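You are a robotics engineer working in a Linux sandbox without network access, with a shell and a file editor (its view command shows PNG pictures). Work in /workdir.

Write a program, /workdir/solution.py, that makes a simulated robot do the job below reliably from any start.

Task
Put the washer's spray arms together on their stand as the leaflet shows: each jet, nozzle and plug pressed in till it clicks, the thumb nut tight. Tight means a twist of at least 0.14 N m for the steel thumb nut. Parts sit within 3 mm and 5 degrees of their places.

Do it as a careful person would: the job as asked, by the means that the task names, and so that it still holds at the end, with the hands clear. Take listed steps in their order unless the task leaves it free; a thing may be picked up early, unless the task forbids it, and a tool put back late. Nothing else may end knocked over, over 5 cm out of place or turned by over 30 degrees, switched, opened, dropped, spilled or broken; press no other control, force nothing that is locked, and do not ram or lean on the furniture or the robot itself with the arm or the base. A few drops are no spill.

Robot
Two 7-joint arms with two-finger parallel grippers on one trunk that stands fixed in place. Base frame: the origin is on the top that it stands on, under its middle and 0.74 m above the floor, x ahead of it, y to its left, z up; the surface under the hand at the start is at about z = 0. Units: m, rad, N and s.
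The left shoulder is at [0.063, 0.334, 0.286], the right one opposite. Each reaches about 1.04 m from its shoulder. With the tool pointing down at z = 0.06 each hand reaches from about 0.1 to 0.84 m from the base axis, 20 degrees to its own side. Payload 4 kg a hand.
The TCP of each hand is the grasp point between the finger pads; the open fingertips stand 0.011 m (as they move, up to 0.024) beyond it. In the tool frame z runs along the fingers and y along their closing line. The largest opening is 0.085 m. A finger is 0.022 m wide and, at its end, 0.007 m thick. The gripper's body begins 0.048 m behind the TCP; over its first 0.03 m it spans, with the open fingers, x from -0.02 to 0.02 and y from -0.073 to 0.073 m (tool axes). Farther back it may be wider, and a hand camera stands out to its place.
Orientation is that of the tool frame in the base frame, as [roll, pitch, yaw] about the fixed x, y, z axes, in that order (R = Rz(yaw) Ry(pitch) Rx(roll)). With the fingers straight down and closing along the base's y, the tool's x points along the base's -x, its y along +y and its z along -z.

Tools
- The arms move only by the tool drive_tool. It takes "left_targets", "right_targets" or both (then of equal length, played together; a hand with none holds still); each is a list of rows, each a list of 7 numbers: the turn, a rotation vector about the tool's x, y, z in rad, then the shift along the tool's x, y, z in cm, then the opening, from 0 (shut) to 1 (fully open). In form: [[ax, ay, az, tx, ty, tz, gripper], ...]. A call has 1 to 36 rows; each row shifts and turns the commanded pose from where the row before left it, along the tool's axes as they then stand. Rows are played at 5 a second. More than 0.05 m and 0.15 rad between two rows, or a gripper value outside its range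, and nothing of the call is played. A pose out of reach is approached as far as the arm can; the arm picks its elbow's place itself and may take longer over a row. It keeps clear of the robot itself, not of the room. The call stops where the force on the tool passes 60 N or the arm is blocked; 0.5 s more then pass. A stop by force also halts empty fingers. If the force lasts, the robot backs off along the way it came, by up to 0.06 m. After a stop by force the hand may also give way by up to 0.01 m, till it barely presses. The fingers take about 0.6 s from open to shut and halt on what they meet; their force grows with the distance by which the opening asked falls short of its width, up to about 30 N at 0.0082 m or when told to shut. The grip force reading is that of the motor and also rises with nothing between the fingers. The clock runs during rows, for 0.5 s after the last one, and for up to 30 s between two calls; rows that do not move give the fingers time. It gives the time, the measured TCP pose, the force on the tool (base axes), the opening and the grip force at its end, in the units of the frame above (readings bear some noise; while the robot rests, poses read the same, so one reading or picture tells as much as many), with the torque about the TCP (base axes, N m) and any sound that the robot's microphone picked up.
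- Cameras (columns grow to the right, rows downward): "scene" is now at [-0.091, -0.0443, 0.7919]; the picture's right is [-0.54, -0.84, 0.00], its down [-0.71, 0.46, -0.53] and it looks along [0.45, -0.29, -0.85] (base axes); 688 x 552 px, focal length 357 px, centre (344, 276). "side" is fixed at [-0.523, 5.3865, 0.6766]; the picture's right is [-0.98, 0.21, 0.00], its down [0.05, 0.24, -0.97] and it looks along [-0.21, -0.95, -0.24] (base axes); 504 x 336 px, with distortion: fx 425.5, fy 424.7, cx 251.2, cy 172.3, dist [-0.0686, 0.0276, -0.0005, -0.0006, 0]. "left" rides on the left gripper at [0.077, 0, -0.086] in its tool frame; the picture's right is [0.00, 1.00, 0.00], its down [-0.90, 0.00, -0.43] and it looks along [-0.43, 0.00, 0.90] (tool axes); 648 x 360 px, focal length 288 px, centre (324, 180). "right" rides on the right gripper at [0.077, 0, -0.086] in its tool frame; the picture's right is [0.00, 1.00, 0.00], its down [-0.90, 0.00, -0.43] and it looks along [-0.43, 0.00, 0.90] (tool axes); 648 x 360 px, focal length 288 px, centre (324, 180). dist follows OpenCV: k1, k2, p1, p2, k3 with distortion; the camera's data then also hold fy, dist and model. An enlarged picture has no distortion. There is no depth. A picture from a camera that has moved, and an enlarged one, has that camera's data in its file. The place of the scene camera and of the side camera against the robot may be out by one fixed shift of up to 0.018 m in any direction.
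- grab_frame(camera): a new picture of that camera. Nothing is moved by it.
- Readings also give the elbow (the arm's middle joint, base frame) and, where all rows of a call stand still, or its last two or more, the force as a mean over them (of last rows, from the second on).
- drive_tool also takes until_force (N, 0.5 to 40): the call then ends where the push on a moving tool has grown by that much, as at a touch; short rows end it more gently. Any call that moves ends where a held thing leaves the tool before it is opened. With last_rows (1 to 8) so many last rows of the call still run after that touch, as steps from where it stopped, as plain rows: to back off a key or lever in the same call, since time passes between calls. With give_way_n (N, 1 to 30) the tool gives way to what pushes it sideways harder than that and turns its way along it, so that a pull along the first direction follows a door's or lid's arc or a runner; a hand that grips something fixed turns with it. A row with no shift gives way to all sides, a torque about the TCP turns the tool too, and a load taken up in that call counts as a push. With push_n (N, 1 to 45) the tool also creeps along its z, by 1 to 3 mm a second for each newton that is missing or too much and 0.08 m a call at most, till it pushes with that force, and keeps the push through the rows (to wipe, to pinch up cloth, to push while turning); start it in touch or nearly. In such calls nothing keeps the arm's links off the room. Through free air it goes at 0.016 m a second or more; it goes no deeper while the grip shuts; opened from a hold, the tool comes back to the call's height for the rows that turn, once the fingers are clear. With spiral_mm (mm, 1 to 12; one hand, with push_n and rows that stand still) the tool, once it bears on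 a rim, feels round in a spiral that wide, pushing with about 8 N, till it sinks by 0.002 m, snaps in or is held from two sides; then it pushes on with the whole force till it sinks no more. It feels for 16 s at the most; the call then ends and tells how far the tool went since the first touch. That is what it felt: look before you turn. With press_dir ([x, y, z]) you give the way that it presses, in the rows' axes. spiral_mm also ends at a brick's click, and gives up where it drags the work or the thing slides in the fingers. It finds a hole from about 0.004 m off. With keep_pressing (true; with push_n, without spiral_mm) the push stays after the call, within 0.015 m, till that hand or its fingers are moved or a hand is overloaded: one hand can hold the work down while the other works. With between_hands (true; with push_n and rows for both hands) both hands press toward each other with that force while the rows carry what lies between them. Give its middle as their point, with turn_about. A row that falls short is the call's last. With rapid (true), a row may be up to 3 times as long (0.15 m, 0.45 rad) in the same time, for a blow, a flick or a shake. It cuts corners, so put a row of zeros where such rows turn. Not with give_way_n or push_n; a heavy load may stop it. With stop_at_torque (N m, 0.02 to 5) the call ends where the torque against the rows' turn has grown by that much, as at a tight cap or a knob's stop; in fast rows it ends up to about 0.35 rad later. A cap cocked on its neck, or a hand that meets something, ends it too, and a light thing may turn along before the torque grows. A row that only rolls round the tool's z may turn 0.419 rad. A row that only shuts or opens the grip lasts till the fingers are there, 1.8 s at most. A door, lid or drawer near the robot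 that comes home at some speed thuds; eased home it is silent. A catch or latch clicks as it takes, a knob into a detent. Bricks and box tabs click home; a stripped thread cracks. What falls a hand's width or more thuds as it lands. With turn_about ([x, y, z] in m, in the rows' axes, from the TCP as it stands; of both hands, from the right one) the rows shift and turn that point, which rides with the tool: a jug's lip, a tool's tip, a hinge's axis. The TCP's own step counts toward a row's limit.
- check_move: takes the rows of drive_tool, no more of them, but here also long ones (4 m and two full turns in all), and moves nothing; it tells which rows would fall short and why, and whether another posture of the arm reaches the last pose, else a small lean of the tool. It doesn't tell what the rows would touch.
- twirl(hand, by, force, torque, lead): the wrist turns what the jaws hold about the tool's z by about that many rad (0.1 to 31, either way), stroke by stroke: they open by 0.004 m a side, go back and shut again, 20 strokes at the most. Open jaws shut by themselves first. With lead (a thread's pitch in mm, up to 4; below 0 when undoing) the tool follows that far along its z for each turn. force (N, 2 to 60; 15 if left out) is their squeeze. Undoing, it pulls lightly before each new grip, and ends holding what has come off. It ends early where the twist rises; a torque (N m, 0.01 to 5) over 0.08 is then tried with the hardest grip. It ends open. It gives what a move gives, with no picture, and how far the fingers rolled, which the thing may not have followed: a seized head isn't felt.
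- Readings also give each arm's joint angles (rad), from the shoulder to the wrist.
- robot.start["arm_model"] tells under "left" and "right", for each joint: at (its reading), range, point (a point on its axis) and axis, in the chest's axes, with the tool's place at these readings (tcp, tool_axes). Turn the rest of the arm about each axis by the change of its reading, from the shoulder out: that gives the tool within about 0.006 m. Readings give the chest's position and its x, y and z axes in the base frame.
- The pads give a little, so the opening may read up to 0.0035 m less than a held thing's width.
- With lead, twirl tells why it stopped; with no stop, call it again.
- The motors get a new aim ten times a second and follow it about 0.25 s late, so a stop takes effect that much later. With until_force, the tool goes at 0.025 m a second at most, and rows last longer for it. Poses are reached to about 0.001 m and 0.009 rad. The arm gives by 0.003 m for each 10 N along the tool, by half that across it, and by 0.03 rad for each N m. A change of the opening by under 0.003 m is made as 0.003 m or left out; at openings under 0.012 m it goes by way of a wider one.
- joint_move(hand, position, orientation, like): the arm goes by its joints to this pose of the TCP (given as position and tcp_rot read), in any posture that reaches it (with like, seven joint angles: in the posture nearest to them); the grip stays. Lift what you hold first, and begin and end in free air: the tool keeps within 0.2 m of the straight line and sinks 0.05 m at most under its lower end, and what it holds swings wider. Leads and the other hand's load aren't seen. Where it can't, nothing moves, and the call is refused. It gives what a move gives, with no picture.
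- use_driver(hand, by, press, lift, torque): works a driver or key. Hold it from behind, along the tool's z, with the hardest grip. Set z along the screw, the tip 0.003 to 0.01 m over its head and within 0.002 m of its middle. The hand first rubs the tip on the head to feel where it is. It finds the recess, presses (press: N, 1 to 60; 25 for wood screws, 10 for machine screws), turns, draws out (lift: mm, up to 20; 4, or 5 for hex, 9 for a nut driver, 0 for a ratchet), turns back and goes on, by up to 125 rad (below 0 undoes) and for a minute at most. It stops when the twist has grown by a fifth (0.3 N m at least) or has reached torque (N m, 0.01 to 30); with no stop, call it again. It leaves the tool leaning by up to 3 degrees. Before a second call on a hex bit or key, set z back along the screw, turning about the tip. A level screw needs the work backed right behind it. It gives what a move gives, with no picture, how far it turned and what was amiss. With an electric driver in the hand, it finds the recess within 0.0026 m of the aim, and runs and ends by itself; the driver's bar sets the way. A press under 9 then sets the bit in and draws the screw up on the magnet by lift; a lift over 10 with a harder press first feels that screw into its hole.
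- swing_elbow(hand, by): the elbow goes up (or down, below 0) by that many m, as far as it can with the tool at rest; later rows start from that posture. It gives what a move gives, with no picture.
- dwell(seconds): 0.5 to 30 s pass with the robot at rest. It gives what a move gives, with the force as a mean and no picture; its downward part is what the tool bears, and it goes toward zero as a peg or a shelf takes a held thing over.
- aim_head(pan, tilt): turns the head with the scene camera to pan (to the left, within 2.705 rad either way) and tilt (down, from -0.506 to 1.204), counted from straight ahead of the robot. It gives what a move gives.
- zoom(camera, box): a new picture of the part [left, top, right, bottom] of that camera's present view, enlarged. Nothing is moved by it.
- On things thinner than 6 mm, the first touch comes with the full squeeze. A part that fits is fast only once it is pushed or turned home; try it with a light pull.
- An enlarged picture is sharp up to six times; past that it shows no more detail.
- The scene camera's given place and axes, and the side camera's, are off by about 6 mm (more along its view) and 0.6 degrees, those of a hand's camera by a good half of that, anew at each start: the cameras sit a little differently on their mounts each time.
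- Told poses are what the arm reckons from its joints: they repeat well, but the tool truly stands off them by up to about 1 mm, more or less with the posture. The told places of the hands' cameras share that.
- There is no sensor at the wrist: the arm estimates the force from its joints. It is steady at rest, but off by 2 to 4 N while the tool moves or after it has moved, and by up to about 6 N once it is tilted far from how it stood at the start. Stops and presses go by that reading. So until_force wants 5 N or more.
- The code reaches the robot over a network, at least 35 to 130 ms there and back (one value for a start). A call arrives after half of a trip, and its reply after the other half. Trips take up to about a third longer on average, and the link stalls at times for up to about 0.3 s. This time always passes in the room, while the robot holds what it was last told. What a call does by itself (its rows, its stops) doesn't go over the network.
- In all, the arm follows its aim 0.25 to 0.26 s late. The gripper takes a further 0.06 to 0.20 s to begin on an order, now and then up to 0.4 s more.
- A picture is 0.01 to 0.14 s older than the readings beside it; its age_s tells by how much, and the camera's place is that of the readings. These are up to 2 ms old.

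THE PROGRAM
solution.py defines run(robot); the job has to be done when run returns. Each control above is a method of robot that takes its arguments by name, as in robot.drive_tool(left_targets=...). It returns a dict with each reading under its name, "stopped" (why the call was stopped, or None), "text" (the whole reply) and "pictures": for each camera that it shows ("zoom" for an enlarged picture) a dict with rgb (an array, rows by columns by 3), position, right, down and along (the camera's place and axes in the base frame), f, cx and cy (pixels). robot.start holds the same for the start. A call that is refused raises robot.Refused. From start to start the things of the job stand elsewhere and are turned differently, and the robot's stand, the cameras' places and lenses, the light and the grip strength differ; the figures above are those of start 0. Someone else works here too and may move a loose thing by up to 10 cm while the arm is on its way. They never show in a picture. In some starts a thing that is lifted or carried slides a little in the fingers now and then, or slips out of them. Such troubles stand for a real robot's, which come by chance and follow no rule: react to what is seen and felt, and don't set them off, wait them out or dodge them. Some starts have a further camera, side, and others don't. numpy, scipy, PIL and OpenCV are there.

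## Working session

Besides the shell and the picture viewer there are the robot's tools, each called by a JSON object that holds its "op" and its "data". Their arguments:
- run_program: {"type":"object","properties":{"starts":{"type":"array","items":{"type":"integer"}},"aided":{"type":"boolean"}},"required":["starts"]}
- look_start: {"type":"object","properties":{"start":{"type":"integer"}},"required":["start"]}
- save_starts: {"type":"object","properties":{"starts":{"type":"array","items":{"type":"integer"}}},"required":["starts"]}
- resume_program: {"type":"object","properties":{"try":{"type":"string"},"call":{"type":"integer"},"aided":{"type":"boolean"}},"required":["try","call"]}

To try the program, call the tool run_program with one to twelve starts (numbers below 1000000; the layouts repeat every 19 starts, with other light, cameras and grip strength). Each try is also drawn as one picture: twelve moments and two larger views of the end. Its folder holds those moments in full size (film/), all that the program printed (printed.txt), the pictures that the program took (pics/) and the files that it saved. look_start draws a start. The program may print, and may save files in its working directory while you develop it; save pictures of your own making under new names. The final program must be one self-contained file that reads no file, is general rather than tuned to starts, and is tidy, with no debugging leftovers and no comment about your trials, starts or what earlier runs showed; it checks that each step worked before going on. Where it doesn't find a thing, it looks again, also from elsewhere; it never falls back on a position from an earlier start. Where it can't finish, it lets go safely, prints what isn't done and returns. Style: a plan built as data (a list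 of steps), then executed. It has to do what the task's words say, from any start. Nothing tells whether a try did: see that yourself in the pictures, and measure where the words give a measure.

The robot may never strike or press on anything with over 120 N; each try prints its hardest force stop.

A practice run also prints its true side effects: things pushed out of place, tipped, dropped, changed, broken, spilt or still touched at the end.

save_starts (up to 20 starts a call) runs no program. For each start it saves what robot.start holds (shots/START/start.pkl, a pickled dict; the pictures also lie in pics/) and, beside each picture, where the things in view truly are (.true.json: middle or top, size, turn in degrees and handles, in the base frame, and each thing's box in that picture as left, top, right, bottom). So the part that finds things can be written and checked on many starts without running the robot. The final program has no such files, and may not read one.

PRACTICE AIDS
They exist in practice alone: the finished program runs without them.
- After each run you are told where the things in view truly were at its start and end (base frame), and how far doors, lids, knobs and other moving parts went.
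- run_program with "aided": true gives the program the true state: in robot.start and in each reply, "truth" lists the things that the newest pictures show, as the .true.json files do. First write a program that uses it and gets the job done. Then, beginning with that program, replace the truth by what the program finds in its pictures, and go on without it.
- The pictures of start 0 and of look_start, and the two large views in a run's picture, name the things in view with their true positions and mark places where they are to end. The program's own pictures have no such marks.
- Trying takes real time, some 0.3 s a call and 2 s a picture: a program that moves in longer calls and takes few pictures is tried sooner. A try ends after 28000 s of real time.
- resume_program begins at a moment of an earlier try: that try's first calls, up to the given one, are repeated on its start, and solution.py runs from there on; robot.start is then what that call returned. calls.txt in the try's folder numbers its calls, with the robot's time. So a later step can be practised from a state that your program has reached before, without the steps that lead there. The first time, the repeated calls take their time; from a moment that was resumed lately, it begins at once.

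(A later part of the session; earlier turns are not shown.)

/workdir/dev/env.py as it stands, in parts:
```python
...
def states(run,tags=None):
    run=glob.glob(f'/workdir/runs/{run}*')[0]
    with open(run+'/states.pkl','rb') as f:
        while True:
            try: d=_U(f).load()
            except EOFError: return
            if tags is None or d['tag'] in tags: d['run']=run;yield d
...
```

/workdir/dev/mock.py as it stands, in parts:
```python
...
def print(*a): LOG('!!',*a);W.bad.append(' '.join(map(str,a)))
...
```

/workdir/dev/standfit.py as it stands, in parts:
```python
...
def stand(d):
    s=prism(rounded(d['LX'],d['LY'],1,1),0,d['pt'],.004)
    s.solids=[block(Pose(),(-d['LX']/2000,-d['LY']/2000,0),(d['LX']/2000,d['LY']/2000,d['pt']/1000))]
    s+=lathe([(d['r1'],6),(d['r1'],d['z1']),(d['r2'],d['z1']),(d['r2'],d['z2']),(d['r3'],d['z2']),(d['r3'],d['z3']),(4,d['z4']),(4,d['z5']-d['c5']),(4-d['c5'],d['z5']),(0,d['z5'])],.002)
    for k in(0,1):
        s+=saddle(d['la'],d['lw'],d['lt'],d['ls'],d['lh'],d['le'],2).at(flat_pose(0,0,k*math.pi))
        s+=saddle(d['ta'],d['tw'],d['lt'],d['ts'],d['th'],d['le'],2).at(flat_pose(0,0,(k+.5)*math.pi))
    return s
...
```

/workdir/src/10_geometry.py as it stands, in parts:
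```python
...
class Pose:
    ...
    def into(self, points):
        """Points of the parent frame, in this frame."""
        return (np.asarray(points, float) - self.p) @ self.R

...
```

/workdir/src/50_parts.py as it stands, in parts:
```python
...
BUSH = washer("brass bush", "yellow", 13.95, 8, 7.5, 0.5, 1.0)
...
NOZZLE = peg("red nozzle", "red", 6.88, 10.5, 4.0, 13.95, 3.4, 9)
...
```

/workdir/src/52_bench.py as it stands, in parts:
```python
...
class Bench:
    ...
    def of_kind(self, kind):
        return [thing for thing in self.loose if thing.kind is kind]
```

```bash
cd /workdir && cat src/90_plan.py src/50_parts.py
```

```text
# ---------------------------------------------------------------- the job

# A part, and its seat in the stand's frame: x, y and z in mm, and its turn.
Place = namedtuple("Place", "kind x y z yaw", defaults=(0.0,))

LEAFLET_ORDER = [
    Place(RING, 0, 0, 24),
    Place(WASH_ARM, 0, 0, 34, math.pi / 2),
    *[Place(kind, 0, side * y, 52) for kind, y in ((BLUE_JET, 55), (BLUE_JET, 90), (ORANGE_JET, 122), (PLUG, 154))
      for side in (1, -1)],
    Place(SLEEVE, 0, 0, 58),
    Place(RINSE_ARM, 0, 0, 80),
    *[Place(NOZZLE, side * x, 0, 96) for x in (58, 106) for side in (1, -1)],
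    Place(BUSH, 0, 0, 96),
    Place(NUT, 0, 0, 104),
]

# Where a hand goes to look for the stand: the share of its reach that it keeps, its height, and the x that it looks at.
LOOKOUTS = ((1.0, 0.44, 0.47), (0.85, 0.5, 0.53), (1.0, 0.5, 0.42), (0.75, 0.42, 0.5))


def lookout(arm, share, height, ahead):
    place = arm.chain.shoulder + share * (arm.pose.p - arm.chain.shoulder)
    return Pose(place, tool_axes(0.0, 0.21 + math.atan2(ahead - place[0], height + 0.1))).at_height(height)


class Job:
    """The things that a step of the plan can do. Each raises a Setback if it has not worked."""

    def __init__(self, robot):
        self.robot, readings = robot, dict(robot.start)
        self.arms = [Arm(robot, side, readings) for side in ("left", "right")]
        for arm, other in zip(self.arms, self.arms[::-1]):
            arm.other = other
        self.has_head_view = "head pan, tilt" in readings
        self.lookouts = itertools.cycle([(arm, lookout(arm, *place)) for place in LOOKOUTS for arm in self.arms])
        self.scout = self.fitter = self.seat = None
        self.seats = {}

    def next_overview(self):
        """First the view of the head's camera, if there is a head; then those of the hands, from high up."""
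        if self.has_head_view:
            self.has_head_view, picture = False, self.robot.start["pictures"]["scene"]
            screen = Solids([solid for arm in self.arms for solid in arm.body() + [arm.foot]])
            return View(picture, told_pose(picture), screen)
        arm, pose = next(self.lookouts)
        if arm.bench:
            arm.travel(pose)
        else:
            arm.drive(straight(arm.pose, pose))
        return arm.look((0.0, 0.0, *FRAME))

    def find_stand(self):
        bench = find_bench(self.next_overview())
        if bench is None:
            raise Setback("the stand does not show in this view")
        for arm in self.arms:
            arm.take_bench(bench)
        self.scout = Scout(bench, self.arms)
        if not self.scout.place_stand():
            raise Setback("the hands' cameras do not show the stand")
        self.fitter = Fitter(bench, self.arms, self.scout)
        for place in LEAFLET_ORDER:
            pose = flat_pose(place.x / 1000, place.y / 1000, place.yaw, place.z / 1000)
            self.seats[place] = Thing(place.kind, bench.stand * pose)

    def find_parts(self):
        self.scout.survey([place.kind for place in LEAFLET_ORDER])
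        self.scout.calibrate()

    def make_room(self, kind):
        seats = list(self.seats.values())
        last = max(number for number, seat in enumerate(seats) if seat.kind is kind)
        self.seat = seats[last]
        self.fitter.free(self.seat, solids_of(seats[:last]))

    def fit(self, place):
        self.seat = self.seats[place]
        self.fitter.fit_part(self.seat)

    def withdraw(self):
        if self.fitter is None:
            return
        self.fitter.let_go(self.seat)
        for arm in sorted(self.arms, key=lambda arm: arm.pose.p[2]):
            if not (arm.park() or arm.travel(arm.pose.at_height(0.3))):
                raise Setback(f"the {arm.side} arm finds no way out of the work")


Step = namedtuple("Step", "what action arguments attempts is_needed", defaults=((), 4, True))

PLAN = [
    Step("find the stand", Job.find_stand, attempts=9),
    Step("find the parts", Job.find_parts),
    *[Step(f"keep the {kind.name} within reach", Job.make_room, (kind,), is_needed=False) for kind in KINDS[3:]],
    *[Step(f"fit the {place.kind.name}", Job.fit, (place,), attempts=12) for place in LEAFLET_ORDER],
]
LAST_STEP = Step("take the hands away", Job.withdraw)


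def carry_out(job, step):
    """Try a step till it works. Tells whether it did."""
    for _ in range(step.attempts):
        try:
            step.action(job, *step.arguments)
            return True
        except Setback as setback:
            print(f"{step.what}: {setback}")
    return False


def run(robot):
    job, undone = Job(robot), list(PLAN)
    while undone and (carry_out(job, undone[0]) or not undone[0].is_needed):
        undone.pop(0)
    if not carry_out(job, LAST_STEP):
        undone.append(LAST_STEP)
    print("Not done: " + "; ".join(step.what for step in undone) if undone else "The spray arms are put together.")
# ---------------------------------------------------------------- the stand and the parts (sizes in mm)

PLATE_TOP, FLANGE_TOP, SPINDLE_TOP = 0.006, 0.024, 0.1175
SADDLE_HALF = 0.00565
PLATE_HALF = np.array([0.104, 0.134])
HOLE_RADII = (4.65, 3.7)
SADDLES = ((106.0, 24.8, 33.7, 43.6, 0.0), (82.8, 18.7, 79.4, 88.8, math.pi / 2))


def box(low, high):
    return block(Pose(), np.array(low) / 1000, np.array(high) / 1000)


def saddle(distance, half_width, seat, top, yaw):
    """A fork that holds a spray arm, across the y axis and then turned by `yaw`."""
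    ear = [(half_width, top - 2), (half_width - 2, top), (half_width - 3.7, top), (half_width - 5.7, top - 2),
           (half_width - 5.7, seat)]
    shape = prism([(-half_width, 6), (half_width, 6), *ear, *[(-x, y) for x, y in ear[::-1]]], -5.65, 5.65, 0.003)
    shape.solids = [box((-half_width, 6, -5.65), (half_width, seat, 5.65))] + [
        box((side * half_width, seat, -5.65), (side * (half_width - 5.7), top, 5.65)) for side in (1, -1)]
    return shape.at(flat_pose(0, 0, yaw) * Pose((0.0, distance / 1000, 0.0), turn((math.pi / 2, 0.0, 0.0))))


def stand_shape():
    shape = prism(rounded(208, 267.5, 1, 1), 0, 6, 0.005)
    shape.solids = [box((-104, -134, 0), (104, 134, 6))]
    shape += lathe([(24, 6), (24, 10), (20, 10), (20, 24), (7, 24), (7, 102), (4, 106), (4, 116.5), (3, 117.5),
                    (0, 117.5)], 0.002)
    for *sizes, yaw in SADDLES:
        shape += saddle(*sizes, yaw) + saddle(*sizes, yaw + math.pi)
    return shape


def leaflet_shape():
    """The lines along the leaflet's foot, from the middle of it; it leans back toward x."""
    shape = line((0, -210, 0), (0, 210, 0), 0.008)
    for y, low in ((-210, 0), (0, 8), (210, 0)):
        shape += line((0, y, low), (0, y, 45), 0.008)
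    shape.solids = [box((0, -214, 0), (30, 214, 297)), box((-6, -220, 45), (36, 220, 303))]
    shape = shape.at(Pose((0.0, 0.0, 0.006), about_y(math.radians(30.3))))
    shape.solids += [box((0, -214, 0), (60, 214, 6)), box((60, -214, 0), (199, 214, 100)),
                     box((110, -220, 100), (199, 220, 196))]
    return shape


def pad_shape(opening):
    """The edges of the finger pads that the hand's own camera sees."""
    inner, tip = 500 * opening + 3.6 * opening, 1000 * fingertip(opening)
    base, shape = tip - 37.5, Shape()
    for side in (1, -1):
        for (x0, y0, z0), (x1, y1, z1) in (
                ((11, 6.65, base + 1), (11, 6.65, tip - 8)), ((11, 1.55, base + 1), (11, 1.55, tip - 5)),
                ((11, 2, base), (11, 6, base)), ((9.4, 1, tip - 1), (9.4, 6, tip - 1)),
                ((-11, 0, base + 3), (-11, 0, tip - 7)), ((-6, 0, tip), (6, 0, tip)),
                ((10, 1.55, base), (-10, 1.55, base))):
            shape += line((x0, side * (inner + y0), z0), (x1, side * (inner + y1), z1), 0.0007)
    return shape


class Kind:
    """A sort of part. Its form is a washer or a bar, with the origin under its middle, or a peg, with the origin
    in its shoulder, the head up and the stem down. Its postures are the elevations of its axis in which it usually
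    lies; the odd ones are those in which it may come to rest after a fall."""

    def __init__(self, name, form, colour, shape, radius, height, **sizes):
        self.name, self.form, self.colour, self.shape = name, form, colour, shape
        self.radius, self.height = radius / 1000, height / 1000
        self.stem = sizes.get("stem", 0.0) / 1000
        self.ends = [(side * sizes.get("length", 0.0) / 2000, 0.0, 0.0) for side in (1, -1)]
        self.barrel = sizes.get("barrel", height) / 1000
        self.holes = [side * x / 1000 for x in sizes.get("holes", ()) for side in (1, -1)]
        self.postures, self.odd_postures = sizes.get("postures", ()), sizes.get("odd_postures", ())
        self.points = np.vstack([surface(solid, 0.008) for solid in shape.solids])


def washer(name, colour, radius, height, hole, outer_chamfer, inner_chamfer, hub=0.0, postures=(math.pi / 2,),
           odd_postures=(1.3, 1.05, 0.7, 0.35, 0.0)):
    """A ring; a narrower hub under it does not show from above."""
    shape = lathe([(hole, hub), (radius - outer_chamfer, hub), (radius, hub + outer_chamfer),
                   (radius, height - outer_chamfer), (radius - outer_chamfer, height), (hole + inner_chamfer, height),
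                   (hole, height - inner_chamfer), (hole, hub)], 0.0015)
    shape.solids = [drum(Pose(), radius / 1000, 0.0, (height - inner_chamfer) / 1000)]
    return Kind(name, "washer", colour, shape, radius, height, postures=postures, odd_postures=odd_postures)


def bar(name, colour, length, width, height, corner, holes, hole_radius, hub):
    shape = prism(rounded(length, width, corner), 0, height, 0.004) + hub
    shape.solids.append(box((1 - length / 2, -width / 2, 0), (length / 2 - 1, width / 2, height)))
    for x in holes:
        shape += bore(x, 0, height, hole_radius) + bore(-x, 0, height, hole_radius)
    return Kind(name, "bar", colour, shape, width / 2, height, length=length, holes=holes)


def peg(name, colour, radius, barrel, crown, height, stem_radius, stem):
    shape = lathe([(0, -stem), (stem_radius - 1.3, -stem), (stem_radius, 1.9 - stem), (stem_radius, 0), (radius, 0),
                   (radius, barrel), (crown, height), (0, height)], 0.0007)
    return Kind(name, "peg", colour, shape, radius, height, stem=stem, barrel=barrel, postures=(-math.pi / 2, 0.0),
                odd_postures=(-1.15, -0.7, -0.3, 0.3, 0.7))


STAND, LEAFLET = stand_shape(), leaflet_shape()
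RING = washer("bearing ring", "green", 18, 10, 7.5, 0.7, 1.1)
SLEEVE = washer("spacer sleeve", "black", 12.9, 22, 7.5, 0.5, 1.0, postures=(math.pi / 2, 0.0), odd_postures=(1.3, 0.3))
BUSH = washer("brass bush", "yellow", 13.95, 8, 7.5, 0.5, 1.0)
NUT = washer("thumb nut", "steel", 14.95, 16, 4.35, 0.75, 0.45, hub=5.3, odd_postures=(1.3, 1.1))
WASH_ARM = bar("wash arm", "steel", 340, 35.9, 18, 12, (154, 122, 90, 55), HOLE_RADII[0], lathe(
    [(16.3, 18), (16.3, 23.4), (15.7, 24), (8.7, 24), (7.7, 23), (7.7, 20)], 0.002))
RINSE_ARM = bar("rinse arm", "grey", 250, 24, 16, 8, (106, 58), HOLE_RADII[1], bore(0, 0, 16, 7.3))
PLUG = peg("black end plug", "black", 8.8, 12.5, 7.3, 14.05, 4.4, 10)
ORANGE_JET = peg("orange jet", "orange", 8.42, 11.1, 5.4, 15.1, 4.4, 10)
BLUE_JET = peg("blue jet", "blue", 8.42, 11.1, 5.4, 15.1, 4.4, 10)
NOZZLE = peg("red nozzle", "red", 6.88, 10.5, 4.0, 13.95, 3.4, 9)
KINDS = (WASH_ARM, RINSE_ARM, RING, SLEEVE, BUSH, NUT, PLUG, ORANGE_JET, BLUE_JET, NOZZLE)


class Thing:
    """A part at a pose, and how well the pictures bore that out."""

    def __init__(self, kind, pose, merit=1.0):
        self.kind, self.pose, self.merit = kind, pose, merit

    @property
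    def middle(self):
        return self.pose.out((0.0, 0.0, self.kind.height / 2))

    @property
    def axis(self):
        return self.pose.R[:, 2]

    @property
    def points(self):
        return self.pose.out(self.kind.points)

    @property
    def foot(self):
        return min(map(lowest, self.solids()))

    @property
    def is_lying(self):
        return abs(self.axis[2]) < 0.9

    @property
    def is_askew(self):
        """Whether it leans on something, or has come to rest in an odd way."""
        if self.kind.form == "bar":
            return self.pose.out(self.kind.ends)[:, 2].max() > 0.003
        elevation = math.asin(np.clip(self.axis[2], -1.0, 1.0))
        return all(abs(elevation - usual) > 0.1 for usual in self.kind.postures)

    def solids(self, margin=0.0):
        return moved(self.kind.shape.solids, self.pose, margin)

    def sinks_into(self, solids):
        return Solids(solids).clearance(np.vstack([self.points, self.middle])) < -0.003

    def overlaps(self, other):
        return self.sinks_into(other.solids()) or other.sinks_into(self.solids())


def solids_of(things, margin=0.0):
    return [solid for thing in things for solid in thing.solids(margin)]


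def resting(kind, middle, axis, level):
    """The pose of a part that rests at a level with its middle over a point."""
    pose = axis_pose(middle - axis * kind.height / 2, axis)
    return pose.raised(level - Thing(kind, pose).foot)
```

```bash
cd /workdir && awk -F'[# ]' '$2>1360 && $2<1460' runs/050_start38/log.txt | grep -v 'survey pic.*boards 2 $' | cut -c1-170 | head -60; echo ------; awk -F'[# ]' '$2>885 && $2<1100' runs/050_start42/log.txt | grep -v 'survey pic.*boards 2 $' | cut -c1-170 | head -70; cat /tmp/c.py
```

```text
#1362 2017s  travel left True [137.5 609.4 390. ] yaw 74 lean 0 0.3s
#1364 2022s  travel right True [ 397.3 -877.    60.3] yaw -45 lean 0 0.1s
#1366 2022s   survey pic 159 1.2s loose 3 boards 2 ['m0.65 [ 1.2 -1.8 -0.8] ']
#1370 2027s  feel short 0.6 F [1.3 0.1 1.8] w 40.2
#1372 2030s  gripped brass bush 0.00 cost 0.12 w 27.7
#1373 2032s >> joint_move {'hand': 'right', 'position': [0.3755736634177794, -0.4518419994737047, 0.16715615645251575], 'like': [-0.36517797695698684, 0.26929568476804766
#1373 2032s !! fit the brass bush: the right arm was stopped: stopped (right hand): the held thing left the tool; the commanded pose is now the measured one
#1374 2033s !! the brass bush has slipped from the fingers
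#1374 2033s  search brass bush 1 [ 0.5 -0.6  0.1]
#1375 2038s  travel right True [ 327.1 -700.   256.6] yaw -0 lean 15 0.1s
#1379 2049s  travel right True [ 457.5 -528.6   68.3] yaw -15 lean -15 0.1s
#1381 2049s   survey pic 162 1.9s loose 2 boards 2 []
#1381 2049s  search brass bush 1 [ 0.5 -0.5  0. ]
#1382 2055s  travel right True [ 327.1 -700.   256.6] yaw -0 lean 15 0.1s
#1384 2055s  berths 26 4.9s
#1384 2055s !! fit the brass bush: there is no way to take the brass bush
#1384 2055s  berths 26 4.6s
#1384 2055s  search brass bush 2 None
#1385 2088s  travel right True [ 162.9 -729.8  316.6] yaw 23 lean 15 0.1s
#1389 2098s  travel right True [321.2 -70.9 316.6] yaw 68 lean 15 0.1s
#1392 2105s  travel right True [ 321.2 -304.2  316.6] yaw 68 lean 15 0.1s
#1395 2112s  travel right True [ 396.2 -729.8  316.6] yaw 23 lean 15 0.1s
#1398 2129s  travel right True [  70.5 -670.2  316.6] yaw -157 lean 15 0.1s
#1402 2138s  travel right True [554.6  45.8 316.6] yaw 68 lean 15 0.1s
#1405 2143s  travel right True [ 512.9 -729.8  316.6] yaw 23 lean 15 0.1s
#1408 2151s  travel right True [ 137.8 -609.5  390. ] yaw -74 lean 0 0.1s
#1410 2160s  travel left True [ 145.4 -162.4  316.6] yaw -112 lean 15 0.2s
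#1413 2165s  travel left True [ 553.5 -162.9  316.6] yaw -67 lean 15 0.1s
#1417 2174s  travel left True [137.5 609.4 390. ] yaw 74 lean 0 0.1s
#1418 2176s  travel right True [ -87.9 -862.4  316.6] yaw -112 lean 15 0.1s
#1421 2180s  travel right True [ 512.4 -787.9  316.6] yaw -22 lean 15 0.1s
#1425 2188s  travel right True [263.1 162.9 316.6] yaw 113 lean 15 0.2s
#1427 2188s !! fit the brass bush: there is no way to take the brass bush
#1427 2188s  berths 26 5.3s
#1427 2188s  search brass bush 2 None
#1429 2225s  travel right True [ 416.7 -364.4  139.1] yaw 90 lean 58 0.1s
#1434 2246s  travel right True [ 437.3 -535.   139.1] yaw -135 lean 58 0.5s
#1437 2251s  travel right True [ 486.1 -677.2  139.1] yaw -90 lean 58 0.1s
#1440 2256s  travel right True [ 416.7 -121.7  139.1] yaw -90 lean 58 0.2s
#1444 2279s  travel right True [ 367.8 -159.5  139.1] yaw 135 lean 58 0.1s
#1449 2300s  travel right True [ 225.5 -763.9  139.1] yaw 180 lean 58 0.3s
#1454 2317s  travel right True [ 326.6 -784.5  139.1] yaw 45 lean 58 0.2s
#1457 2326s  travel right True [ 486.1 -225.5  139.1] yaw 90 lean 58 0.1s
------
#886 1422s  travel left True [ 333.  -237.8   59.9] yaw -120 lean 52 0.3s
#888 1422s   survey pic 103 0.7s loose 4 boards 2 ['m0.88 [1.  1.6 0.1] ']
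#892 1427s  feel short 0.8 F [-0.7  0.1  1.7] w 26.0
#894 1429s  gripped red nozzle 0.90 cost 0.01 w 13.6
#896 1438s >> joint_move {'hand': 'left', 'position': [0.39407233420055515, -0.03968178707963694, 0.13556863353481347], 'like': [0.4597322397245049, 0.765534536203538, 0.
#896 1438s !! fit the red nozzle: the left arm was stopped: stopped (left hand): the held thing left the tool; the commanded pose is now the measured one
#897 1439s !! the red nozzle has slipped from the fingers
#897 1439s  search red nozzle 2 [ 0.3 -0.1  0.1]
#898 1444s  travel left True [ 248.5 -148.5  256.6] yaw -45 lean 15 0.1s
#900 1444s  berths 492 8.5s
#902 1465s  travel left True [ 329.2 -144.5   68.3] yaw 11 lean -15 0.2s
#904 1465s   survey pic 106 2.2s loose 4 boards 2 ['m0.89 [-0.2 -0.6  0.4] ']
#907 1474s  feel short 0.8 F [-0.6  0.4  2.7] w 34.8
#909 1476s  gripped red nozzle -0.27 cost 0.92 w 22.8
#911 1479s  travel left True [ 322.8 -254.9   58. ] yaw -30 lean 0 0.1s
#913 1482s  feel short 0.2 F [-1.5  0.5  2.3] w 22.8
#915 1484s  laid down [  50.  -200.     6.9]
#918 1495s  travel left True [ 333.  -237.8   59.9] yaw -120 lean 52 0.2s
#920 1495s   survey pic 107 0.8s loose 4 boards 2 ['m0.88 [ 0.3 -0.5  0. ] ']
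#924 1501s  feel short 0.5 F [0.5 0.1 0.7] w 26.0
#926 1503s  gripped red nozzle 0.90 cost 0.00 w 14.0
#928 1517s  travel left True [394.2 -38.4 135.4] yaw 45 lean -38 0.4s
#931 1524s  travel right True [192.6 -51.  146.1] yaw -30 lean 0 0.1s
#939 1530s  bear right 1.4:0 2.6:0 3.4:0 4.9:1 5.2:2 5.2:6
#941 1530s   hold pic 108 sup 0.69 seen 0.85 size -0.2 moved [ 0.7 -0.4  0.4] [ 1.3 -0.4 -1. ] 
#941 1530s   seat pic 108 sup 0.85 seen 0.38 size -0.9 shift [-0.8  2.1  0.5] yaw 0.44
#944 1532s   hold pic 109 sup 0.72 seen 0.85 size -0.2 moved [ 0.1  0.1 -0. ] [-0.1  0.   0.1] 
#944 1532s   seat pic 109 sup 0.84 seen 0.36 size -0.7 shift [-0.8  2.1  0.2] yaw 0.37
#950 1537s  bear left 0.8:0 0.9:2 0.9:6
#951 1537s   hold pic 110 sup 0.71 seen 0.86 size -0.1 moved [-0.1  0.1 -0.1] [-0.5 -0.5  0.4] 
#951 1537s   seat pic 110 sup 0.81 seen 0.27 size -0.4 shift [-1.3  1.7  0.5] yaw 0.38
#951 1537s  sound -3.386868224919302 [-2.2  2.7  2.6]
#961 1545s  bear left 1.3:0 2.3:0 2.7:1 3.2:2 4.2:5 4.7:7 5.9:8 6.3:10 6.8:12
#962 1545s   hold pic 111 sup 0.73 seen 0.66 size -0.2 moved [-0.1  0.  -0.2] [ 0.2 -0.9 -0.1] 
#962 1545s  depth 5.2 of 5.3
#962 1545s  lowered height 3.8
#967 1553s  travel left True [381.4 -51.2 163.9] yaw 45 lean 0 0.1s
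#969 1553s   seat pic 112 sup 0.80 seen 0.24 size -0.2 shift [-1.3  1.9  0. ] yaw 0.35
#969 1553s   seated pic 112 sup 0.88 seen 1.00 size -1.3 height 4.7 tilt 0.7 
#979 1562s >> drive_tool {} ['heard: snap']
#979 1562s  bear left 0.9:0 1.9:0 3.1:0 3.4:1 3.4:4 3.4:5 3.6:9 3.8:12 7.7:9(-1.0,-0.1)
#979 1562s  felt 0.2
#981 1564s STEP fit the red nozzle (-106, 0, 96) real 2394 cpu 293
#981 1564s  berths 576 8.3s
#983 1601s  travel right True [ 262.  -537.9  390. ] yaw -46 lean 0 0.2s
#985 1614s  travel left True [ 134.1 -262.1   58. ] yaw 180 lean 46 0.4s
#987 1614s   survey pic 113 1.4s loose 2 boards 2 []
#987 1614s  search red nozzle 1 [ 0.1 -0.3  0. ]
#989 1622s  travel left True [ 151.5 -148.5  256.6] yaw -135 lean 15 0.2s
#993 1645s  travel left True [ 155.5 -270.2   58. ] yaw -120 lean 46 0.2s
#998 1662s  feel short 0.6 F [0.6 2.5 1.7] w 0.0
#999 1665s  feel short 0.9 F [ 0.8 -0.2  0.9] w 0.0
#1001 1668s  swept red nozzle [-0.  0.  0.] [ 138.4 -298.6   26.7] yaw -120 lean 46
#1001 1668s  search red nozzle 1 [ 0.1 -0.3  0. ]
#1003 1674s  travel left True [ 251.5 -248.5  256.6] yaw -135 lean 15 0.1s
#1005 1674s !! fit the red nozzle: there is no way to take the red nozzle
#1005 1674s  berths 624 9.1s
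#1005 1674s  search red nozzle 2 None
#1006 1706s  travel left True [ 262.1 -162.4  316.6] yaw -112 lean 15 0.1s
#1009 1715s  travel left True [320.2 303.8 316.6] yaw -67 lean 15 0.1s
#1012 1723s  travel left True [203.5 537.1 316.6] yaw -67 lean 15 0.1s
#1015 1733s  travel left True [137.6 609.5 390. ] yaw 74 lean 0 0.1s
#1016 1739s  travel right True [ 262.1 -512.4  316.6] yaw -112 lean 15 0.1s
#1019 1744s  travel right True [ 495.4 -395.8  316.6] yaw -112 lean 15 0.1s
#1022 1755s  travel right True [204.6  45.8 316.6] yaw 68 lean 15 0.1s
#1026 1766s  travel right True [  70.5 -553.5  316.6] yaw -157 lean 15 0.1s
#1029 1773s  travel right True [ 262.  -537.9  390. ] yaw -46 lean 0 0.1s
#1030 1778s  travel left True [ 70.9 554.6 316.6] yaw 158 lean 15 0.1s
#1034 1789s  travel left True [145.4  70.9 316.6] yaw -112 lean 15 0.1s
#1037 1797s  travel left True [ 495.4 -162.4  316.6] yaw -112 lean 15 0.1s
exec(open('dev/env.py').read())
D=[d for d in states('049_start1025',('step','survey')) if d['n']>1360]
f=[d for d in D if d['tag']=='step'][0]['fitter']
for d in D:
    if d['tag']=='survey' and d['bench'].of_kind(BUSH) and d['n']>1388:
        b=d['bench'];print(d['n'],[(np.round(b.stand.into(t.middle)*1000),np.round(b.stand.R.T@t.axis,2),round(t.merit,2),t.is_askew,round(t.foot*1000,1)) for t in b.of_kind(BUSH)],[(x['centre'],x['tilt']) for x in d['truth'] if 'bush' in x['name']][:1])
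        last=d
        if d['n']>1400: break
b=last['bench']
for a in f.arms: a.bench=b
P=Planner(b,f.arms,[]);t=b.of_kind(BUSH)[0]
for src in (all_grasps,tight_grasps):
    print(Counter(why(P,m) for m in P.picks(t,src)))
seat=Thing(BUSH,b.stand*flat_pose(0,0,0,0.096))
B=P.berths(seat,t.middle);print(len(B))
for m in itertools.islice(P.ranked(P.picks(t)),12):
    L=list(P.layings(m.arm,held_by(m),m.grasp.width,B,m.pose));print(m.arm.side,ptxt(m.pose),round(m.grasp.width*1000),np.round(held_by(m).axis,2),len(L),Counter(why(P,l) for l in L[:200]))
pickle.dump((last['n'],),open('/tmp/n.pkl','wb'))
m=P.way_out([t],B);print(m and ptxt(m.pose))
l=P.best(P.layings(m.arm,held_by(m),m.grasp.width,B,m.pose));print(ptxt(l.pose),(l.pose*held_by(m).pose).R[:,2],Thing(BUSH,l.pose*held_by(m).pose).foot)
```

```bash
cd /workdir && cat src/52_bench.py src/54_detect.py
```

```text
# ---------------------------------------------------------------- what is known of the bench

WORK_AREA = np.array([(-0.45, -0.62), (0.4, 0.64)])
BOARD_TOP = 0.014


class Bench:
    """The stand; the leaflet and the work place, given in the stand's frame; and the parts, loose or fitted."""

    def __init__(self, stand, leaflet):
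        self.stand, self.leaflet = stand, leaflet
        self.boards, self.loose, self.fitted = [], [], []
        self.chart = Chart(stand.p[:2] + WORK_AREA[0], stand.p[:2] + WORK_AREA[1], 0.003)
        self.wood = np.zeros(self.chart.shape, bool)

    def holds(self, points, border=0.0):
        local = self.stand.into(points)[..., :2]
        return np.all((local > WORK_AREA[0] + border) & (local < WORK_AREA[1] - border), axis=-1)

    def is_on_spindle(self, thing):
        """Whether the spindle passes through a washer or bar that is not yet fitted, or points at it from close by."""
        is_free = thing.kind.form != "peg" and all(other.kind is not thing.kind for other in self.fitted)
        return is_free and np.hypot(*self.stand.into(thing.pose.p)[:2]) < 0.01 and thing.pose.p[2] > 0.02

    def furniture(self):
        """The skirting, the walls, the next work place, the robot's mast and the leaflet."""
        stand = self.stand
        solids = [block(stand, (0.41, -1.0, 0.0), (0.6, 2.0, 0.1), 0.005),
                  block(stand, (0.42, -1.0, 0.0), (0.6, 2.0, 1.5), 0.008),
                  block(stand, (-1.0, -0.8, 0.0), (0.6, -0.635, 1.5), 0.015),
                  block(stand, (0.1, 0.68, 0.0), (0.41, 1.6, 0.27), 0.015),
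                  block(stand, (-0.45, 0.68, 0.0), (0.1, 1.6, 0.06), 0.015),
                  drum(Pose(), 0.051, 0.0, 0.09, 0.003),
                  block(Pose(), (-0.16, -0.028, 0.085), (0.079, 0.028, 0.111), 0.004),
                  block(Pose(), (-0.12, -0.02, 0.1), (0.02, 0.02, 0.6), 0.02),
                  block(Pose(), (-0.12, -0.045, 0.6), (0.045, 0.045, 0.9), 0.015)]
        return solids + moved(LEAFLET.solids, stand * self.leaflet, 0.002)

    def solids(self):
        plate, *uprights = moved(STAND.solids, self.stand)
        return (self.furniture() + self.boards + [plate] + moved(uprights, Pose(), 0.001)
                + solids_of(self.loose, 0.001) + solids_of(self.fitted))

    def shelves(self):
        """The level faces that a part may lie on, as boxes, the highest first."""
        boxes = moved(STAND.solids[:1], self.stand) + self.boards
        boxes += [thing.solids()[-1] for thing in self.loose + self.fitted if thing.kind.form == "bar"]
        return sorted(boxes, key=lambda shelf: -shelf.pose.p[2] - shelf.half[2])

    def levels_along(self, view, pixel, height):
        """Each level on which a thing may rest that shows at a pixel with a point `height` over its foot,
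        with that point."""
        found = []
        for shelf in self.shelves():
            level = shelf.pose.p[2] + shelf.half[2]
            point = view.on_plane(pixel, level + height)
            if level + height < view.eye.p[2] and np.all(np.abs(shelf.pose.into(point)[:2]) < shelf.half[:2]):
                found.append((level, point))
                if level < 0.03:
                    return found
        return found + [(0.0, view.on_plane(pixel, height))]

    def level_under(self, thing):
        for shelf in self.shelves():
            level = shelf.pose.p[2] + shelf.half[2]
            if level < thing.middle[2] and np.all(np.abs(shelf.pose.into(thing.middle)[:2]) < shelf.half[:2]):
                return level
        return 0.0

    def footing(self, thing):
        """The level from which the grasps of a thing are reckoned."""
        level = self.level_under(thing)
        if thing.is_askew:
            return max(level, thing.foot if thing.is_lying else thing.middle[2] - thing.kind.height / 2)
        return level if thing.foot < level + 0.004 else thing.foot

    def note_boards(self, view, is_wood, is_clear):
        """Add a view's wooden pixels to the chart, and box in each wooden patch."""
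        points = np.concatenate([self.chart.points(0.002), self.chart.points(BOARD_TOP)])
        seen, wood = (np.minimum(*np.split(view.sample(np.float32(mask), view.pixels(points), cv2.BORDER_CONSTANT), 2))
                      for mask in (is_clear, is_wood))
        is_steep = unit(view.eye.p - self.chart.points(0.0))[..., 2] > 0.65
        self.wood = np.where(is_steep & (seen > 0.99), wood > 0.3, self.wood)
        patches = ndimage.binary_opening(ndimage.binary_closing(self.wood), iterations=2)
        labels, count = ndimage.label(patches)
        self.boards = []
        for label in range(1, count + 1):
            cells = np.argwhere(labels == label)
            if len(cells) * self.chart.cell ** 2 > 0.0015:
                (x, y), sides, angle = cv2.minAreaRect(self.chart.place(cells, 0.0)[:, :2].astype(np.float32))
                half = np.array(sides) / 2 + self.chart.cell / 2
                frame = flat_pose(x, y, math.radians(angle))
                self.boards.append(block(frame, (*-half, 0.0), (*half, BOARD_TOP), 0.001))

    def note(self, thing):
        """Take in a sighting: of things that claim the same room, a bar stays, or else the better seen one."""
        def rank(one):
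            return one.kind.form == "bar", one.merit

        rivals = [known for known in self.loose
                  if known.kind is thing.kind and thing.kind.form == "bar" or known.overlaps(thing)]
        if all(rank(thing) > rank(rival) for rival in rivals):
            self.loose = [known for known in self.loose if known not in rivals] + [thing]

    @contextlib.contextmanager
    def without(self, thing):
        loose = self.loose
        self.loose = [other for other in loose if other is not thing]
        try:
            yield
        finally:
            self.loose = loose

    def of_kind(self, kind):
        return [thing for thing in self.loose if thing.kind is kind]
# ---------------------------------------------------------------- finding things in pictures

HUES = {"red": (-60, -12), "orange": (-16, 17), "yellow": (5, 50), "green": (75, 145), "blue": (160, 215)}
NEW_MERIT, KNOWN_MERIT, SURE_MERIT = 0.47, 0.33, 0.65
ODD_LEVELS = np.arange(0.008, 0.1, 0.012)


def plate_places(view):
    """The likeliest places of the stand's grey-blue plate in a view from high above, with their scores."""
    chart = Chart((0.1, -0.9), (0.8, 0.9), 0.004)
    pixels = view.pixels(chart.points(PLATE_TOP))
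    colours, inside = view.sample(view.log, pixels), view.holds(pixels)
    if not inside.any():
        return []
    bright, warm, _ = shades(colours - np.median(colours[inside], 0))
    plate = np.clip((-warm - 0.06) / 0.1, 0, 1) * (bright < 0.05) * (bright > -1.0) * (warm > -0.6) * inside
    beyond = (np.abs(np.stack(np.indices((91, 91)), -1) - 45) * chart.cell - PLATE_HALF).max(-1)
    within, around = beyond < 0, (beyond > 0.004) & (beyond < 0.03)
    kernel = within / within.sum() - around / around.sum()
    scores = cv2.filter2D(plate.astype(np.float32), -1, kernel.astype(np.float32), borderType=cv2.BORDER_CONSTANT)
    return [(score, chart.place(cell[::-1], 0.0)) for score, cell in peaks(scores, 30, 0.2)[:2]]


def find_bench(view):
    """The bench round the stand and the leaflet that a view from high above shows, or None."""
    for _, place in plate_places(view):
        starts = scan(STAND, [flat_pose(*place[:2], a) for a in (-0.06, 0, 0.06)], [view], (0.03, 0.03, 0), 0.003, count=3)
        stand = best_fit(STAND, starts, [view], freedom((0.01, 0.01, 0.006), (0.008, 0.008, 0.02)), reaches=(4, 3, 2))
        poses = [stand.pose * flat_pose(0.19, 0, a) for a in np.linspace(-0.2, 0.2, 9)]
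        starts = scan(LEAFLET, poses, [view], (0.08, 0.12, 0), 0.005, count=5)
        leaflet = best_fit(LEAFLET, starts, [view], freedom((0.01, 0.01, 0.002), (0.005, 0.01, 0.04)), reaches=(4, 3, 2))
        if min(stand.support, leaflet.support) > 0.45 and min(stand.seen, leaflet.seen) > 0.4:
            behind = stand.pose.inverse() * leaflet.pose
            return Bench(flat_pose(*stand.pose.p[:2], stand.pose.yaw), flat_pose(*behind.p[:2], behind.yaw))
    return None


def camera_mount(pictures):
    """Where a hand's camera truly sits, from pictures of the finger pads, each with its opening."""
    sights = [(pad_shape(opening), View(picture, CAMERA_MOUNT)) for picture, opening in pictures]
    starts = scan(sights[0][0], [Pose()], [sights[0][1]], (0.012, 0.012, 0.012), 0.0015, count=3)
    fits = [fit(sights, Pose(), freedom([0.005] * 3, [0.007] * 3), None, start, (12, 8, 4, 3, 2)) for start in starts]
    best = max(fits, key=lambda result: result.support)
    return best.pose.inverse() * CAMERA_MOUNT, best.support


def peaks(image, radius, least):
    """The local maxima of an image over `least`, highest first, as (value, (column, row))."""
    is_top = (image >= ndimage.maximum_filter(image, 2 * round(radius) + 1)) & (image > least)
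    labels, count = ndimage.label(is_top)
    found = [(float(image[round(v), round(u)]), np.array([u, v]))
             for v, u in ndimage.center_of_mass(is_top, labels, range(1, count + 1))]
    return sorted(found, key=lambda entry: -entry[0])


class Survey:
    """One view of the bench, read for the parts that lie in it."""

    def __init__(self, view, bench):
        self.view, self.bench, self.masks = view, bench, {}
        self.fixed = moved(STAND.solids[1:], bench.stand) + solids_of(bench.fitted)
        self.known = self.fixed + bench.furniture() + view.screen.members
        ground = view.on_plane(np.stack(np.indices((view.height, view.width))[::-1], -1), 0.0)
        bars = solids_of(thing for thing in bench.fitted if thing.kind.form == "bar")
        hidden = view.cover(solids_of(thing for thing in bench.fitted if thing.kind.form != "bar")
                            + bench.furniture() + view.screen.members) | view.cover(self.fixed) & ~view.cover(bars)
        self.is_clear = bench.holds(ground) & ~ndimage.binary_dilation(hidden, iterations=2)
        self.scale = 1 / view.pixel_size(ground[view.height // 2, view.width // 2])
        table = self.is_clear & ~view.cover(bench.shelves())
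        self.table_share = table.mean()
        white = np.median(view.log[table if self.table_share > 0.05 else np.ones_like(table)], 0)
        self.bright, warm, green = shades(view.log - white)
        self.hue, self.strength = np.degrees(np.arctan2(1.15 * green, warm)), np.hypot(1.15 * green, warm)

    def darkness(self, size):
        """By how much each pixel is darker than what lies round it within `size`."""
        across = 2 * round(size * self.scale / 2) + 1
        return cv2.morphologyEx(self.bright, cv2.MORPH_BLACKHAT, np.ones((across, across), np.uint8))

    def hue_between(self, low, high):
        return (self.hue - low) % 360 < high - low

    def mask(self, colour):
        if colour not in self.masks:
            self.masks[colour] = self.pixels_of(colour)
        return self.masks[colour]

    def pixels_of(self, colour):
        if colour == "black":
            return (self.strength < 0.45) & ((self.darkness(0.06) > 0.55) | (self.bright < -1.2))
        if colour == "wood":
            return (self.strength > 0.2) & (self.strength < 0.8) & self.hue_between(5, 55) & (self.bright > -0.95)
        return (self.strength > 0.45) & self.hue_between(*HUES[colour])

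    def blobs(self, colour, size):
        """The pixels round which a colour gathers, the plainest first."""
        share = cv2.GaussianBlur((self.mask(colour) & self.is_clear).astype(np.float32), (0, 0), size * self.scale)
        return [pixel for _, pixel in peaks(share, 1.6 * size * self.scale, 0.3)[:10]]

    def holes(self):
        """The pixels of small dark spots."""
        dark = cv2.GaussianBlur(self.darkness(0.02) * (self.strength < 0.9), (0, 0), 0.002 * self.scale)
        return [pixel for _, pixel in peaks(dark * self.is_clear, 0.008 * self.scale, 0.25)[:60]]

    def colour_match(self, thing):
        """How well a thing's outline is filled by its colour, and no more than that, from 0 to 1.
        Shadows round a black thing do not count against it, as long as they are lighter."""
        colour, body = thing.kind.colour, self.view.cover(thing.solids())
        inside = body & self.is_clear
        if colour in ("steel", "grey"):
            return float(np.mean(self.strength[inside] < 0.33)) if inside.any() else 0.0
        outside, mask = ndimage.distance_transform_edt(~body) / self.scale, self.mask(colour)
        around = (outside > 0.002) & (outside < 0.006) & self.is_clear
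        if not inside.any() or not around.any():
            return 0.0
        alike = mask & (self.bright < np.median(self.bright[inside]) + 0.3) if colour == "black" else mask
        return min(1.0, mask[inside].mean() / (0.85 if thing.kind.form == "peg" else 0.7)) * (1 - alike[around].mean())

    def judge(self, kind, starts):
        """The thing of this kind that fits best from one of these poses, with its merit."""
        is_askew = Thing(kind, starts[0]).is_askew
        result = best_fit(kind.shape, starts, [self.view], lying_freedom(kind, is_askew), Solids(self.known),
                          (8, 6, 4, 3, 2) if is_askew else (4, 3, 2))
        thing, seen = Thing(kind, result.pose), min(1.0, result.seen / (0.55 if kind.form == "bar" else 0.8))
        thing.merit = result.support * self.colour_match(thing) * seen * (0.85 if is_askew else 1.0)
        return thing

    def posed(self, kind, places, elevations):
        """Readings of a washer or peg that rests at one of some places, with its axis at one of some elevations."""
        axes, reach = [axis for elevation in elevations for axis in directions(elevation)], 0.6 * kind.radius
        for level, point in places:
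            poses = [resting(kind, point, axis, level) for axis in axes]
            starts = scan(kind.shape, poses, [self.view], (reach, reach, 0), 0.0012, count=max(2, len(elevations)))
            yield self.judge(kind, starts)

    def small_part(self, kind, pixel, height, is_sought):
        """The best reading of a blob as a washer or peg."""
        places = self.bench.levels_along(self.view, pixel, height)
        thing = likeliest(thing for posture in kind.postures for thing in self.posed(kind, places, [posture]))
        if is_sought and thing.merit < SURE_MERIT:
            return likeliest([thing, *self.posed(kind, places, kind.odd_postures)])
        return thing

    def bars(self, kind, holes, level):
        """Readings of a bar at a level, wherever its row of holes lies well on the dark spots."""
        spots = np.array([self.view.on_plane(pixel, level + kind.height) for pixel in holes]).reshape(-1, 3)
        places, found = np.array(kind.holes + [0.0]), []
        for a, b in itertools.combinations(spots, 2):
            gap = np.linalg.norm(b - a)
            for first in places[np.abs(places[None] - places[:, None] - gap).min(1) < 0.003] if gap > 0.025 else ():
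                row = a + (places - first)[:, None] * (b - a) / gap
                misses = np.linalg.norm(row[:, None] - spots, axis=2).min(1)
                if np.sum(misses < 0.004) >= 3:
                    pose = flat_pose(*row[-1, :2], math.atan2(b[1] - a[1], b[0] - a[0]), level)
                    found.append((np.maximum(1 - misses / 0.008, 0).sum(), pose))
        starts = []
        for _, pose in sorted(found, key=lambda entry: -entry[0]):
            if len(starts) < 4 and all(np.linalg.norm(pose.p - start.p) > 0.01 for start in starts):
                starts.append(pose)
        return [self.judge(kind, [start]) for start in starts]

    def sightings(self, kind, holes, is_sought):
        if kind.form == "bar":
            found = self.bars(kind, holes, 0.0)
            if is_sought and all(thing.merit < SURE_MERIT for thing in found):
                found += [thing for level in ODD_LEVELS for thing in self.bars(kind, holes, level)]
            return found
        if kind is NUT:
            bars = [thing for thing in self.bench.loose + self.bench.fitted if thing.kind.form == "bar"]
            drilled = self.view.cover(self.bench.boards + solids_of(bars))
            return [self.small_part(kind, pixel, kind.height, is_sought) for pixel in holes
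                    if not drilled[round(pixel[1]), round(pixel[0])]]
        size = (0.55 if kind.form == "peg" else 0.75) * kind.radius
        return [self.small_part(kind, pixel, kind.height / 2, is_sought and rank < 5)
                for rank, pixel in enumerate(self.blobs(kind.colour, size))]

    def is_in_view(self, thing):
        others = Solids(self.known + solids_of(known for known in self.bench.loose if known is not thing))
        share = visible_edges(thing.kind.shape, thing.pose, self.view, others)[-1]
        return share > (0.6 if thing.kind.form == "bar" else 0.85)

    def again(self, thing):
        """A new reading of a known thing."""
        lift = 0.0 if thing.is_askew else self.bench.level_under(thing) - thing.foot
        return self.judge(thing.kind, [thing.pose.raised(lift)])

    def take_in(self, sought=None, focus=None):
        """Note the boards and the parts, in place of the focus and of all that should be in view."""
        bench, holes = self.bench, self.holes()
        if self.table_share > 0.3:
            bench.note_boards(self.view, self.mask("wood"), self.is_clear)
        for kind in KINDS:
            expected = [thing for thing in bench.of_kind(kind) if thing is focus or self.is_in_view(thing)]
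            bench.loose = [thing for thing in bench.loose if thing not in expected]
            found = [thing for thing in self.sightings(kind, holes, kind is sought) if thing.merit > NEW_MERIT]
            for thing in found + [thing for thing in map(self.again, expected) if thing.merit > KNOWN_MERIT]:
                if bench.holds(thing.middle) and (bench.is_on_spindle(thing) or not thing.sinks_into(self.fixed)):
                    bench.note(thing)


def likeliest(things):
    return max(things, key=lambda thing: thing.merit)


def lying_freedom(kind, is_askew):
    """How far the pose of a part that rests on the bench may be off a first guess."""
    if not is_askew:
        return freedom((0.004, 0.004, 0.0006), (0.004, 0.004, 0.2 if kind.form == "peg" else 0.03))
    if kind.form == "bar":
        return freedom((0.006, 0.006, 0.008), (0.12, 0.12, 0.03))
    return freedom((0.004, 0.004, 0.002), (0.15, 0.15, 0.2))
```

```bash
cd /workdir && cat > /tmp/c38.py <<'E'
exec(open('dev/env.py').read())
for run,n0,K in (('050_start38',1374,BUSH),('050_start42',890,NOZZLE)):
    D=[d for d in states(run,('step','survey')) if d['n']>n0-40]
    f=[d for d in D if d['tag']=='step'][0]['fitter']
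    c=0
    for d in D:
        if d['tag']=='survey' and d['n']>n0:
            b=d['bench'];print(run,d['n'],d['pic'],[(np.round(t.middle*1000),np.round(b.stand.into(t.middle)*1000),np.round(t.axis,2),round(t.merit,2),t.is_askew,round(t.foot*1000,1)) for t in b.of_kind(K)])
            c+=1
            if c>9:break
    print(b.stand.p,b.stand.yaw)
E
python3 /tmp/c38.py; ls runs/050_start38 runs/050_start42; tail -3 runs/050_start38/printed.txt
```

```text
050_start38 1377 161 []
050_start38 1377 161 [(array([ 455., -528.,   10.]), array([ 80., -78.,  10.]), array([-0., -0.,  1.]), np.float64(0.77), False, np.float64(5.9))]
050_start38 1381 162 [(array([ 455., -528.,   10.]), array([ 80., -78.,  10.]), array([-0., -0.,  1.]), np.float64(0.77), False, np.float64(5.9))]
050_start38 1384 164 []
050_start38 1384 164 [(array([ 427., -478.,   10.]), array([ 52., -28.,  10.]), array([-0.,  0.,  1.]), np.float64(0.74), False, np.float64(5.9))]
050_start38 1387 166 [(array([ 427., -478.,   10.]), array([ 52., -28.,  10.]), array([-0.,  0.,  1.]), np.float64(0.74), False, np.float64(5.9))]
050_start38 1387 166 [(array([ 427., -478.,   10.]), array([ 52., -28.,  10.]), array([-0.,  0.,  1.]), np.float64(0.74), False, np.float64(5.9))]
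050_start38 1391 168 [(array([ 427., -478.,   10.]), array([ 52., -28.,  10.]), array([-0.,  0.,  1.]), np.float64(0.74), False, np.float64(5.9))]
050_start38 1391 168 [(array([ 427., -478.,   10.]), array([ 52., -28.,  10.]), array([-0.,  0.,  1.]), np.float64(0.74), False, np.float64(5.9))]
050_start38 1394 170 [(array([ 427., -478.,   10.]), array([ 52., -28.,  10.]), array([-0.,  0.,  1.]), np.float64(0.74), False, np.float64(5.9))]
[ 0.375 -0.45   0.   ] -0.0010080827070037106
050_start42 900 105 [(array([ 111., -280.,    7.]), array([-164., -229.,    7.]), array([0.07, 1.  , 0.  ]), np.float64(0.92), False, np.float64(-0.1))]
050_start42 900 105 [(array([ 111., -280.,    7.]), array([-164., -229.,    7.]), array([0.07, 1.  , 0.  ]), np.float64(0.92), False, np.float64(-0.1)), (array([ 323., -141.,   13.]), array([ 48., -90.,  13.]), array([-0.19,  0.98,  0.  ]), np.float64(0.85), False, np.float64(5.8))]
050_start42 904 106 [(array([ 110., -281.,    7.]), array([-165., -230.,    7.]), array([0.08, 1.  , 0.  ]), np.float64(0.88), False, np.float64(-0.1)), (array([ 323., -141.,   13.]), array([ 48., -90.,  13.]), array([-0.2 ,  0.98,  0.  ]), np.float64(0.85), False, np.float64(5.8))]
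050_start42 920 107 [(array([ 110., -281.,    7.]), array([-165., -230.,    7.]), array([0.08, 1.  , 0.  ]), np.float64(0.88), False, np.float64(-0.1)), (array([ 325., -251.,    7.]), array([  50., -200.,    7.]), array([0.5 , 0.87, 0.  ]), 1.0, False, np.float64(0.0))]
050_start42 987 113 [(array([ 110., -281.,    7.]), array([-165., -230.,    7.]), array([0.08, 1.  , 0.  ]), np.float64(0.88), False, np.float64(-0.1))]
050_start42 991 115 []
050_start42 991 115 [(array([ 112., -281.,    7.]), array([-163., -230.,    7.]), array([0.08, 1.  , 0.  ]), np.float64(0.91), False, np.float64(-0.1))]
050_start42 995 116 [(array([ 112., -281.,    7.]), array([-164., -230.,    7.]), array([0.08, 1.  , 0.  ]), np.float64(0.91), False, np.float64(-0.1))]
050_start42 1005 118 []
050_start42 1005 118 []
[ 0.275 -0.051  0.   ] -0.0007268135813474886
runs/050_start38:
calls.txt
film
film.png
log.txt
pics
printed.txt
solution.py
states.pkl

runs/050_start42:
calls.txt
film
film.png
log.txt
pics
printed.txt
solution.py
states.pkl
#1471 fit the brass bush: there is no way to take the brass bush
#1546 fit the brass bush: there is no way to take the brass bush
#1601 fit the brass bush: there is no way to take the brass bush
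```

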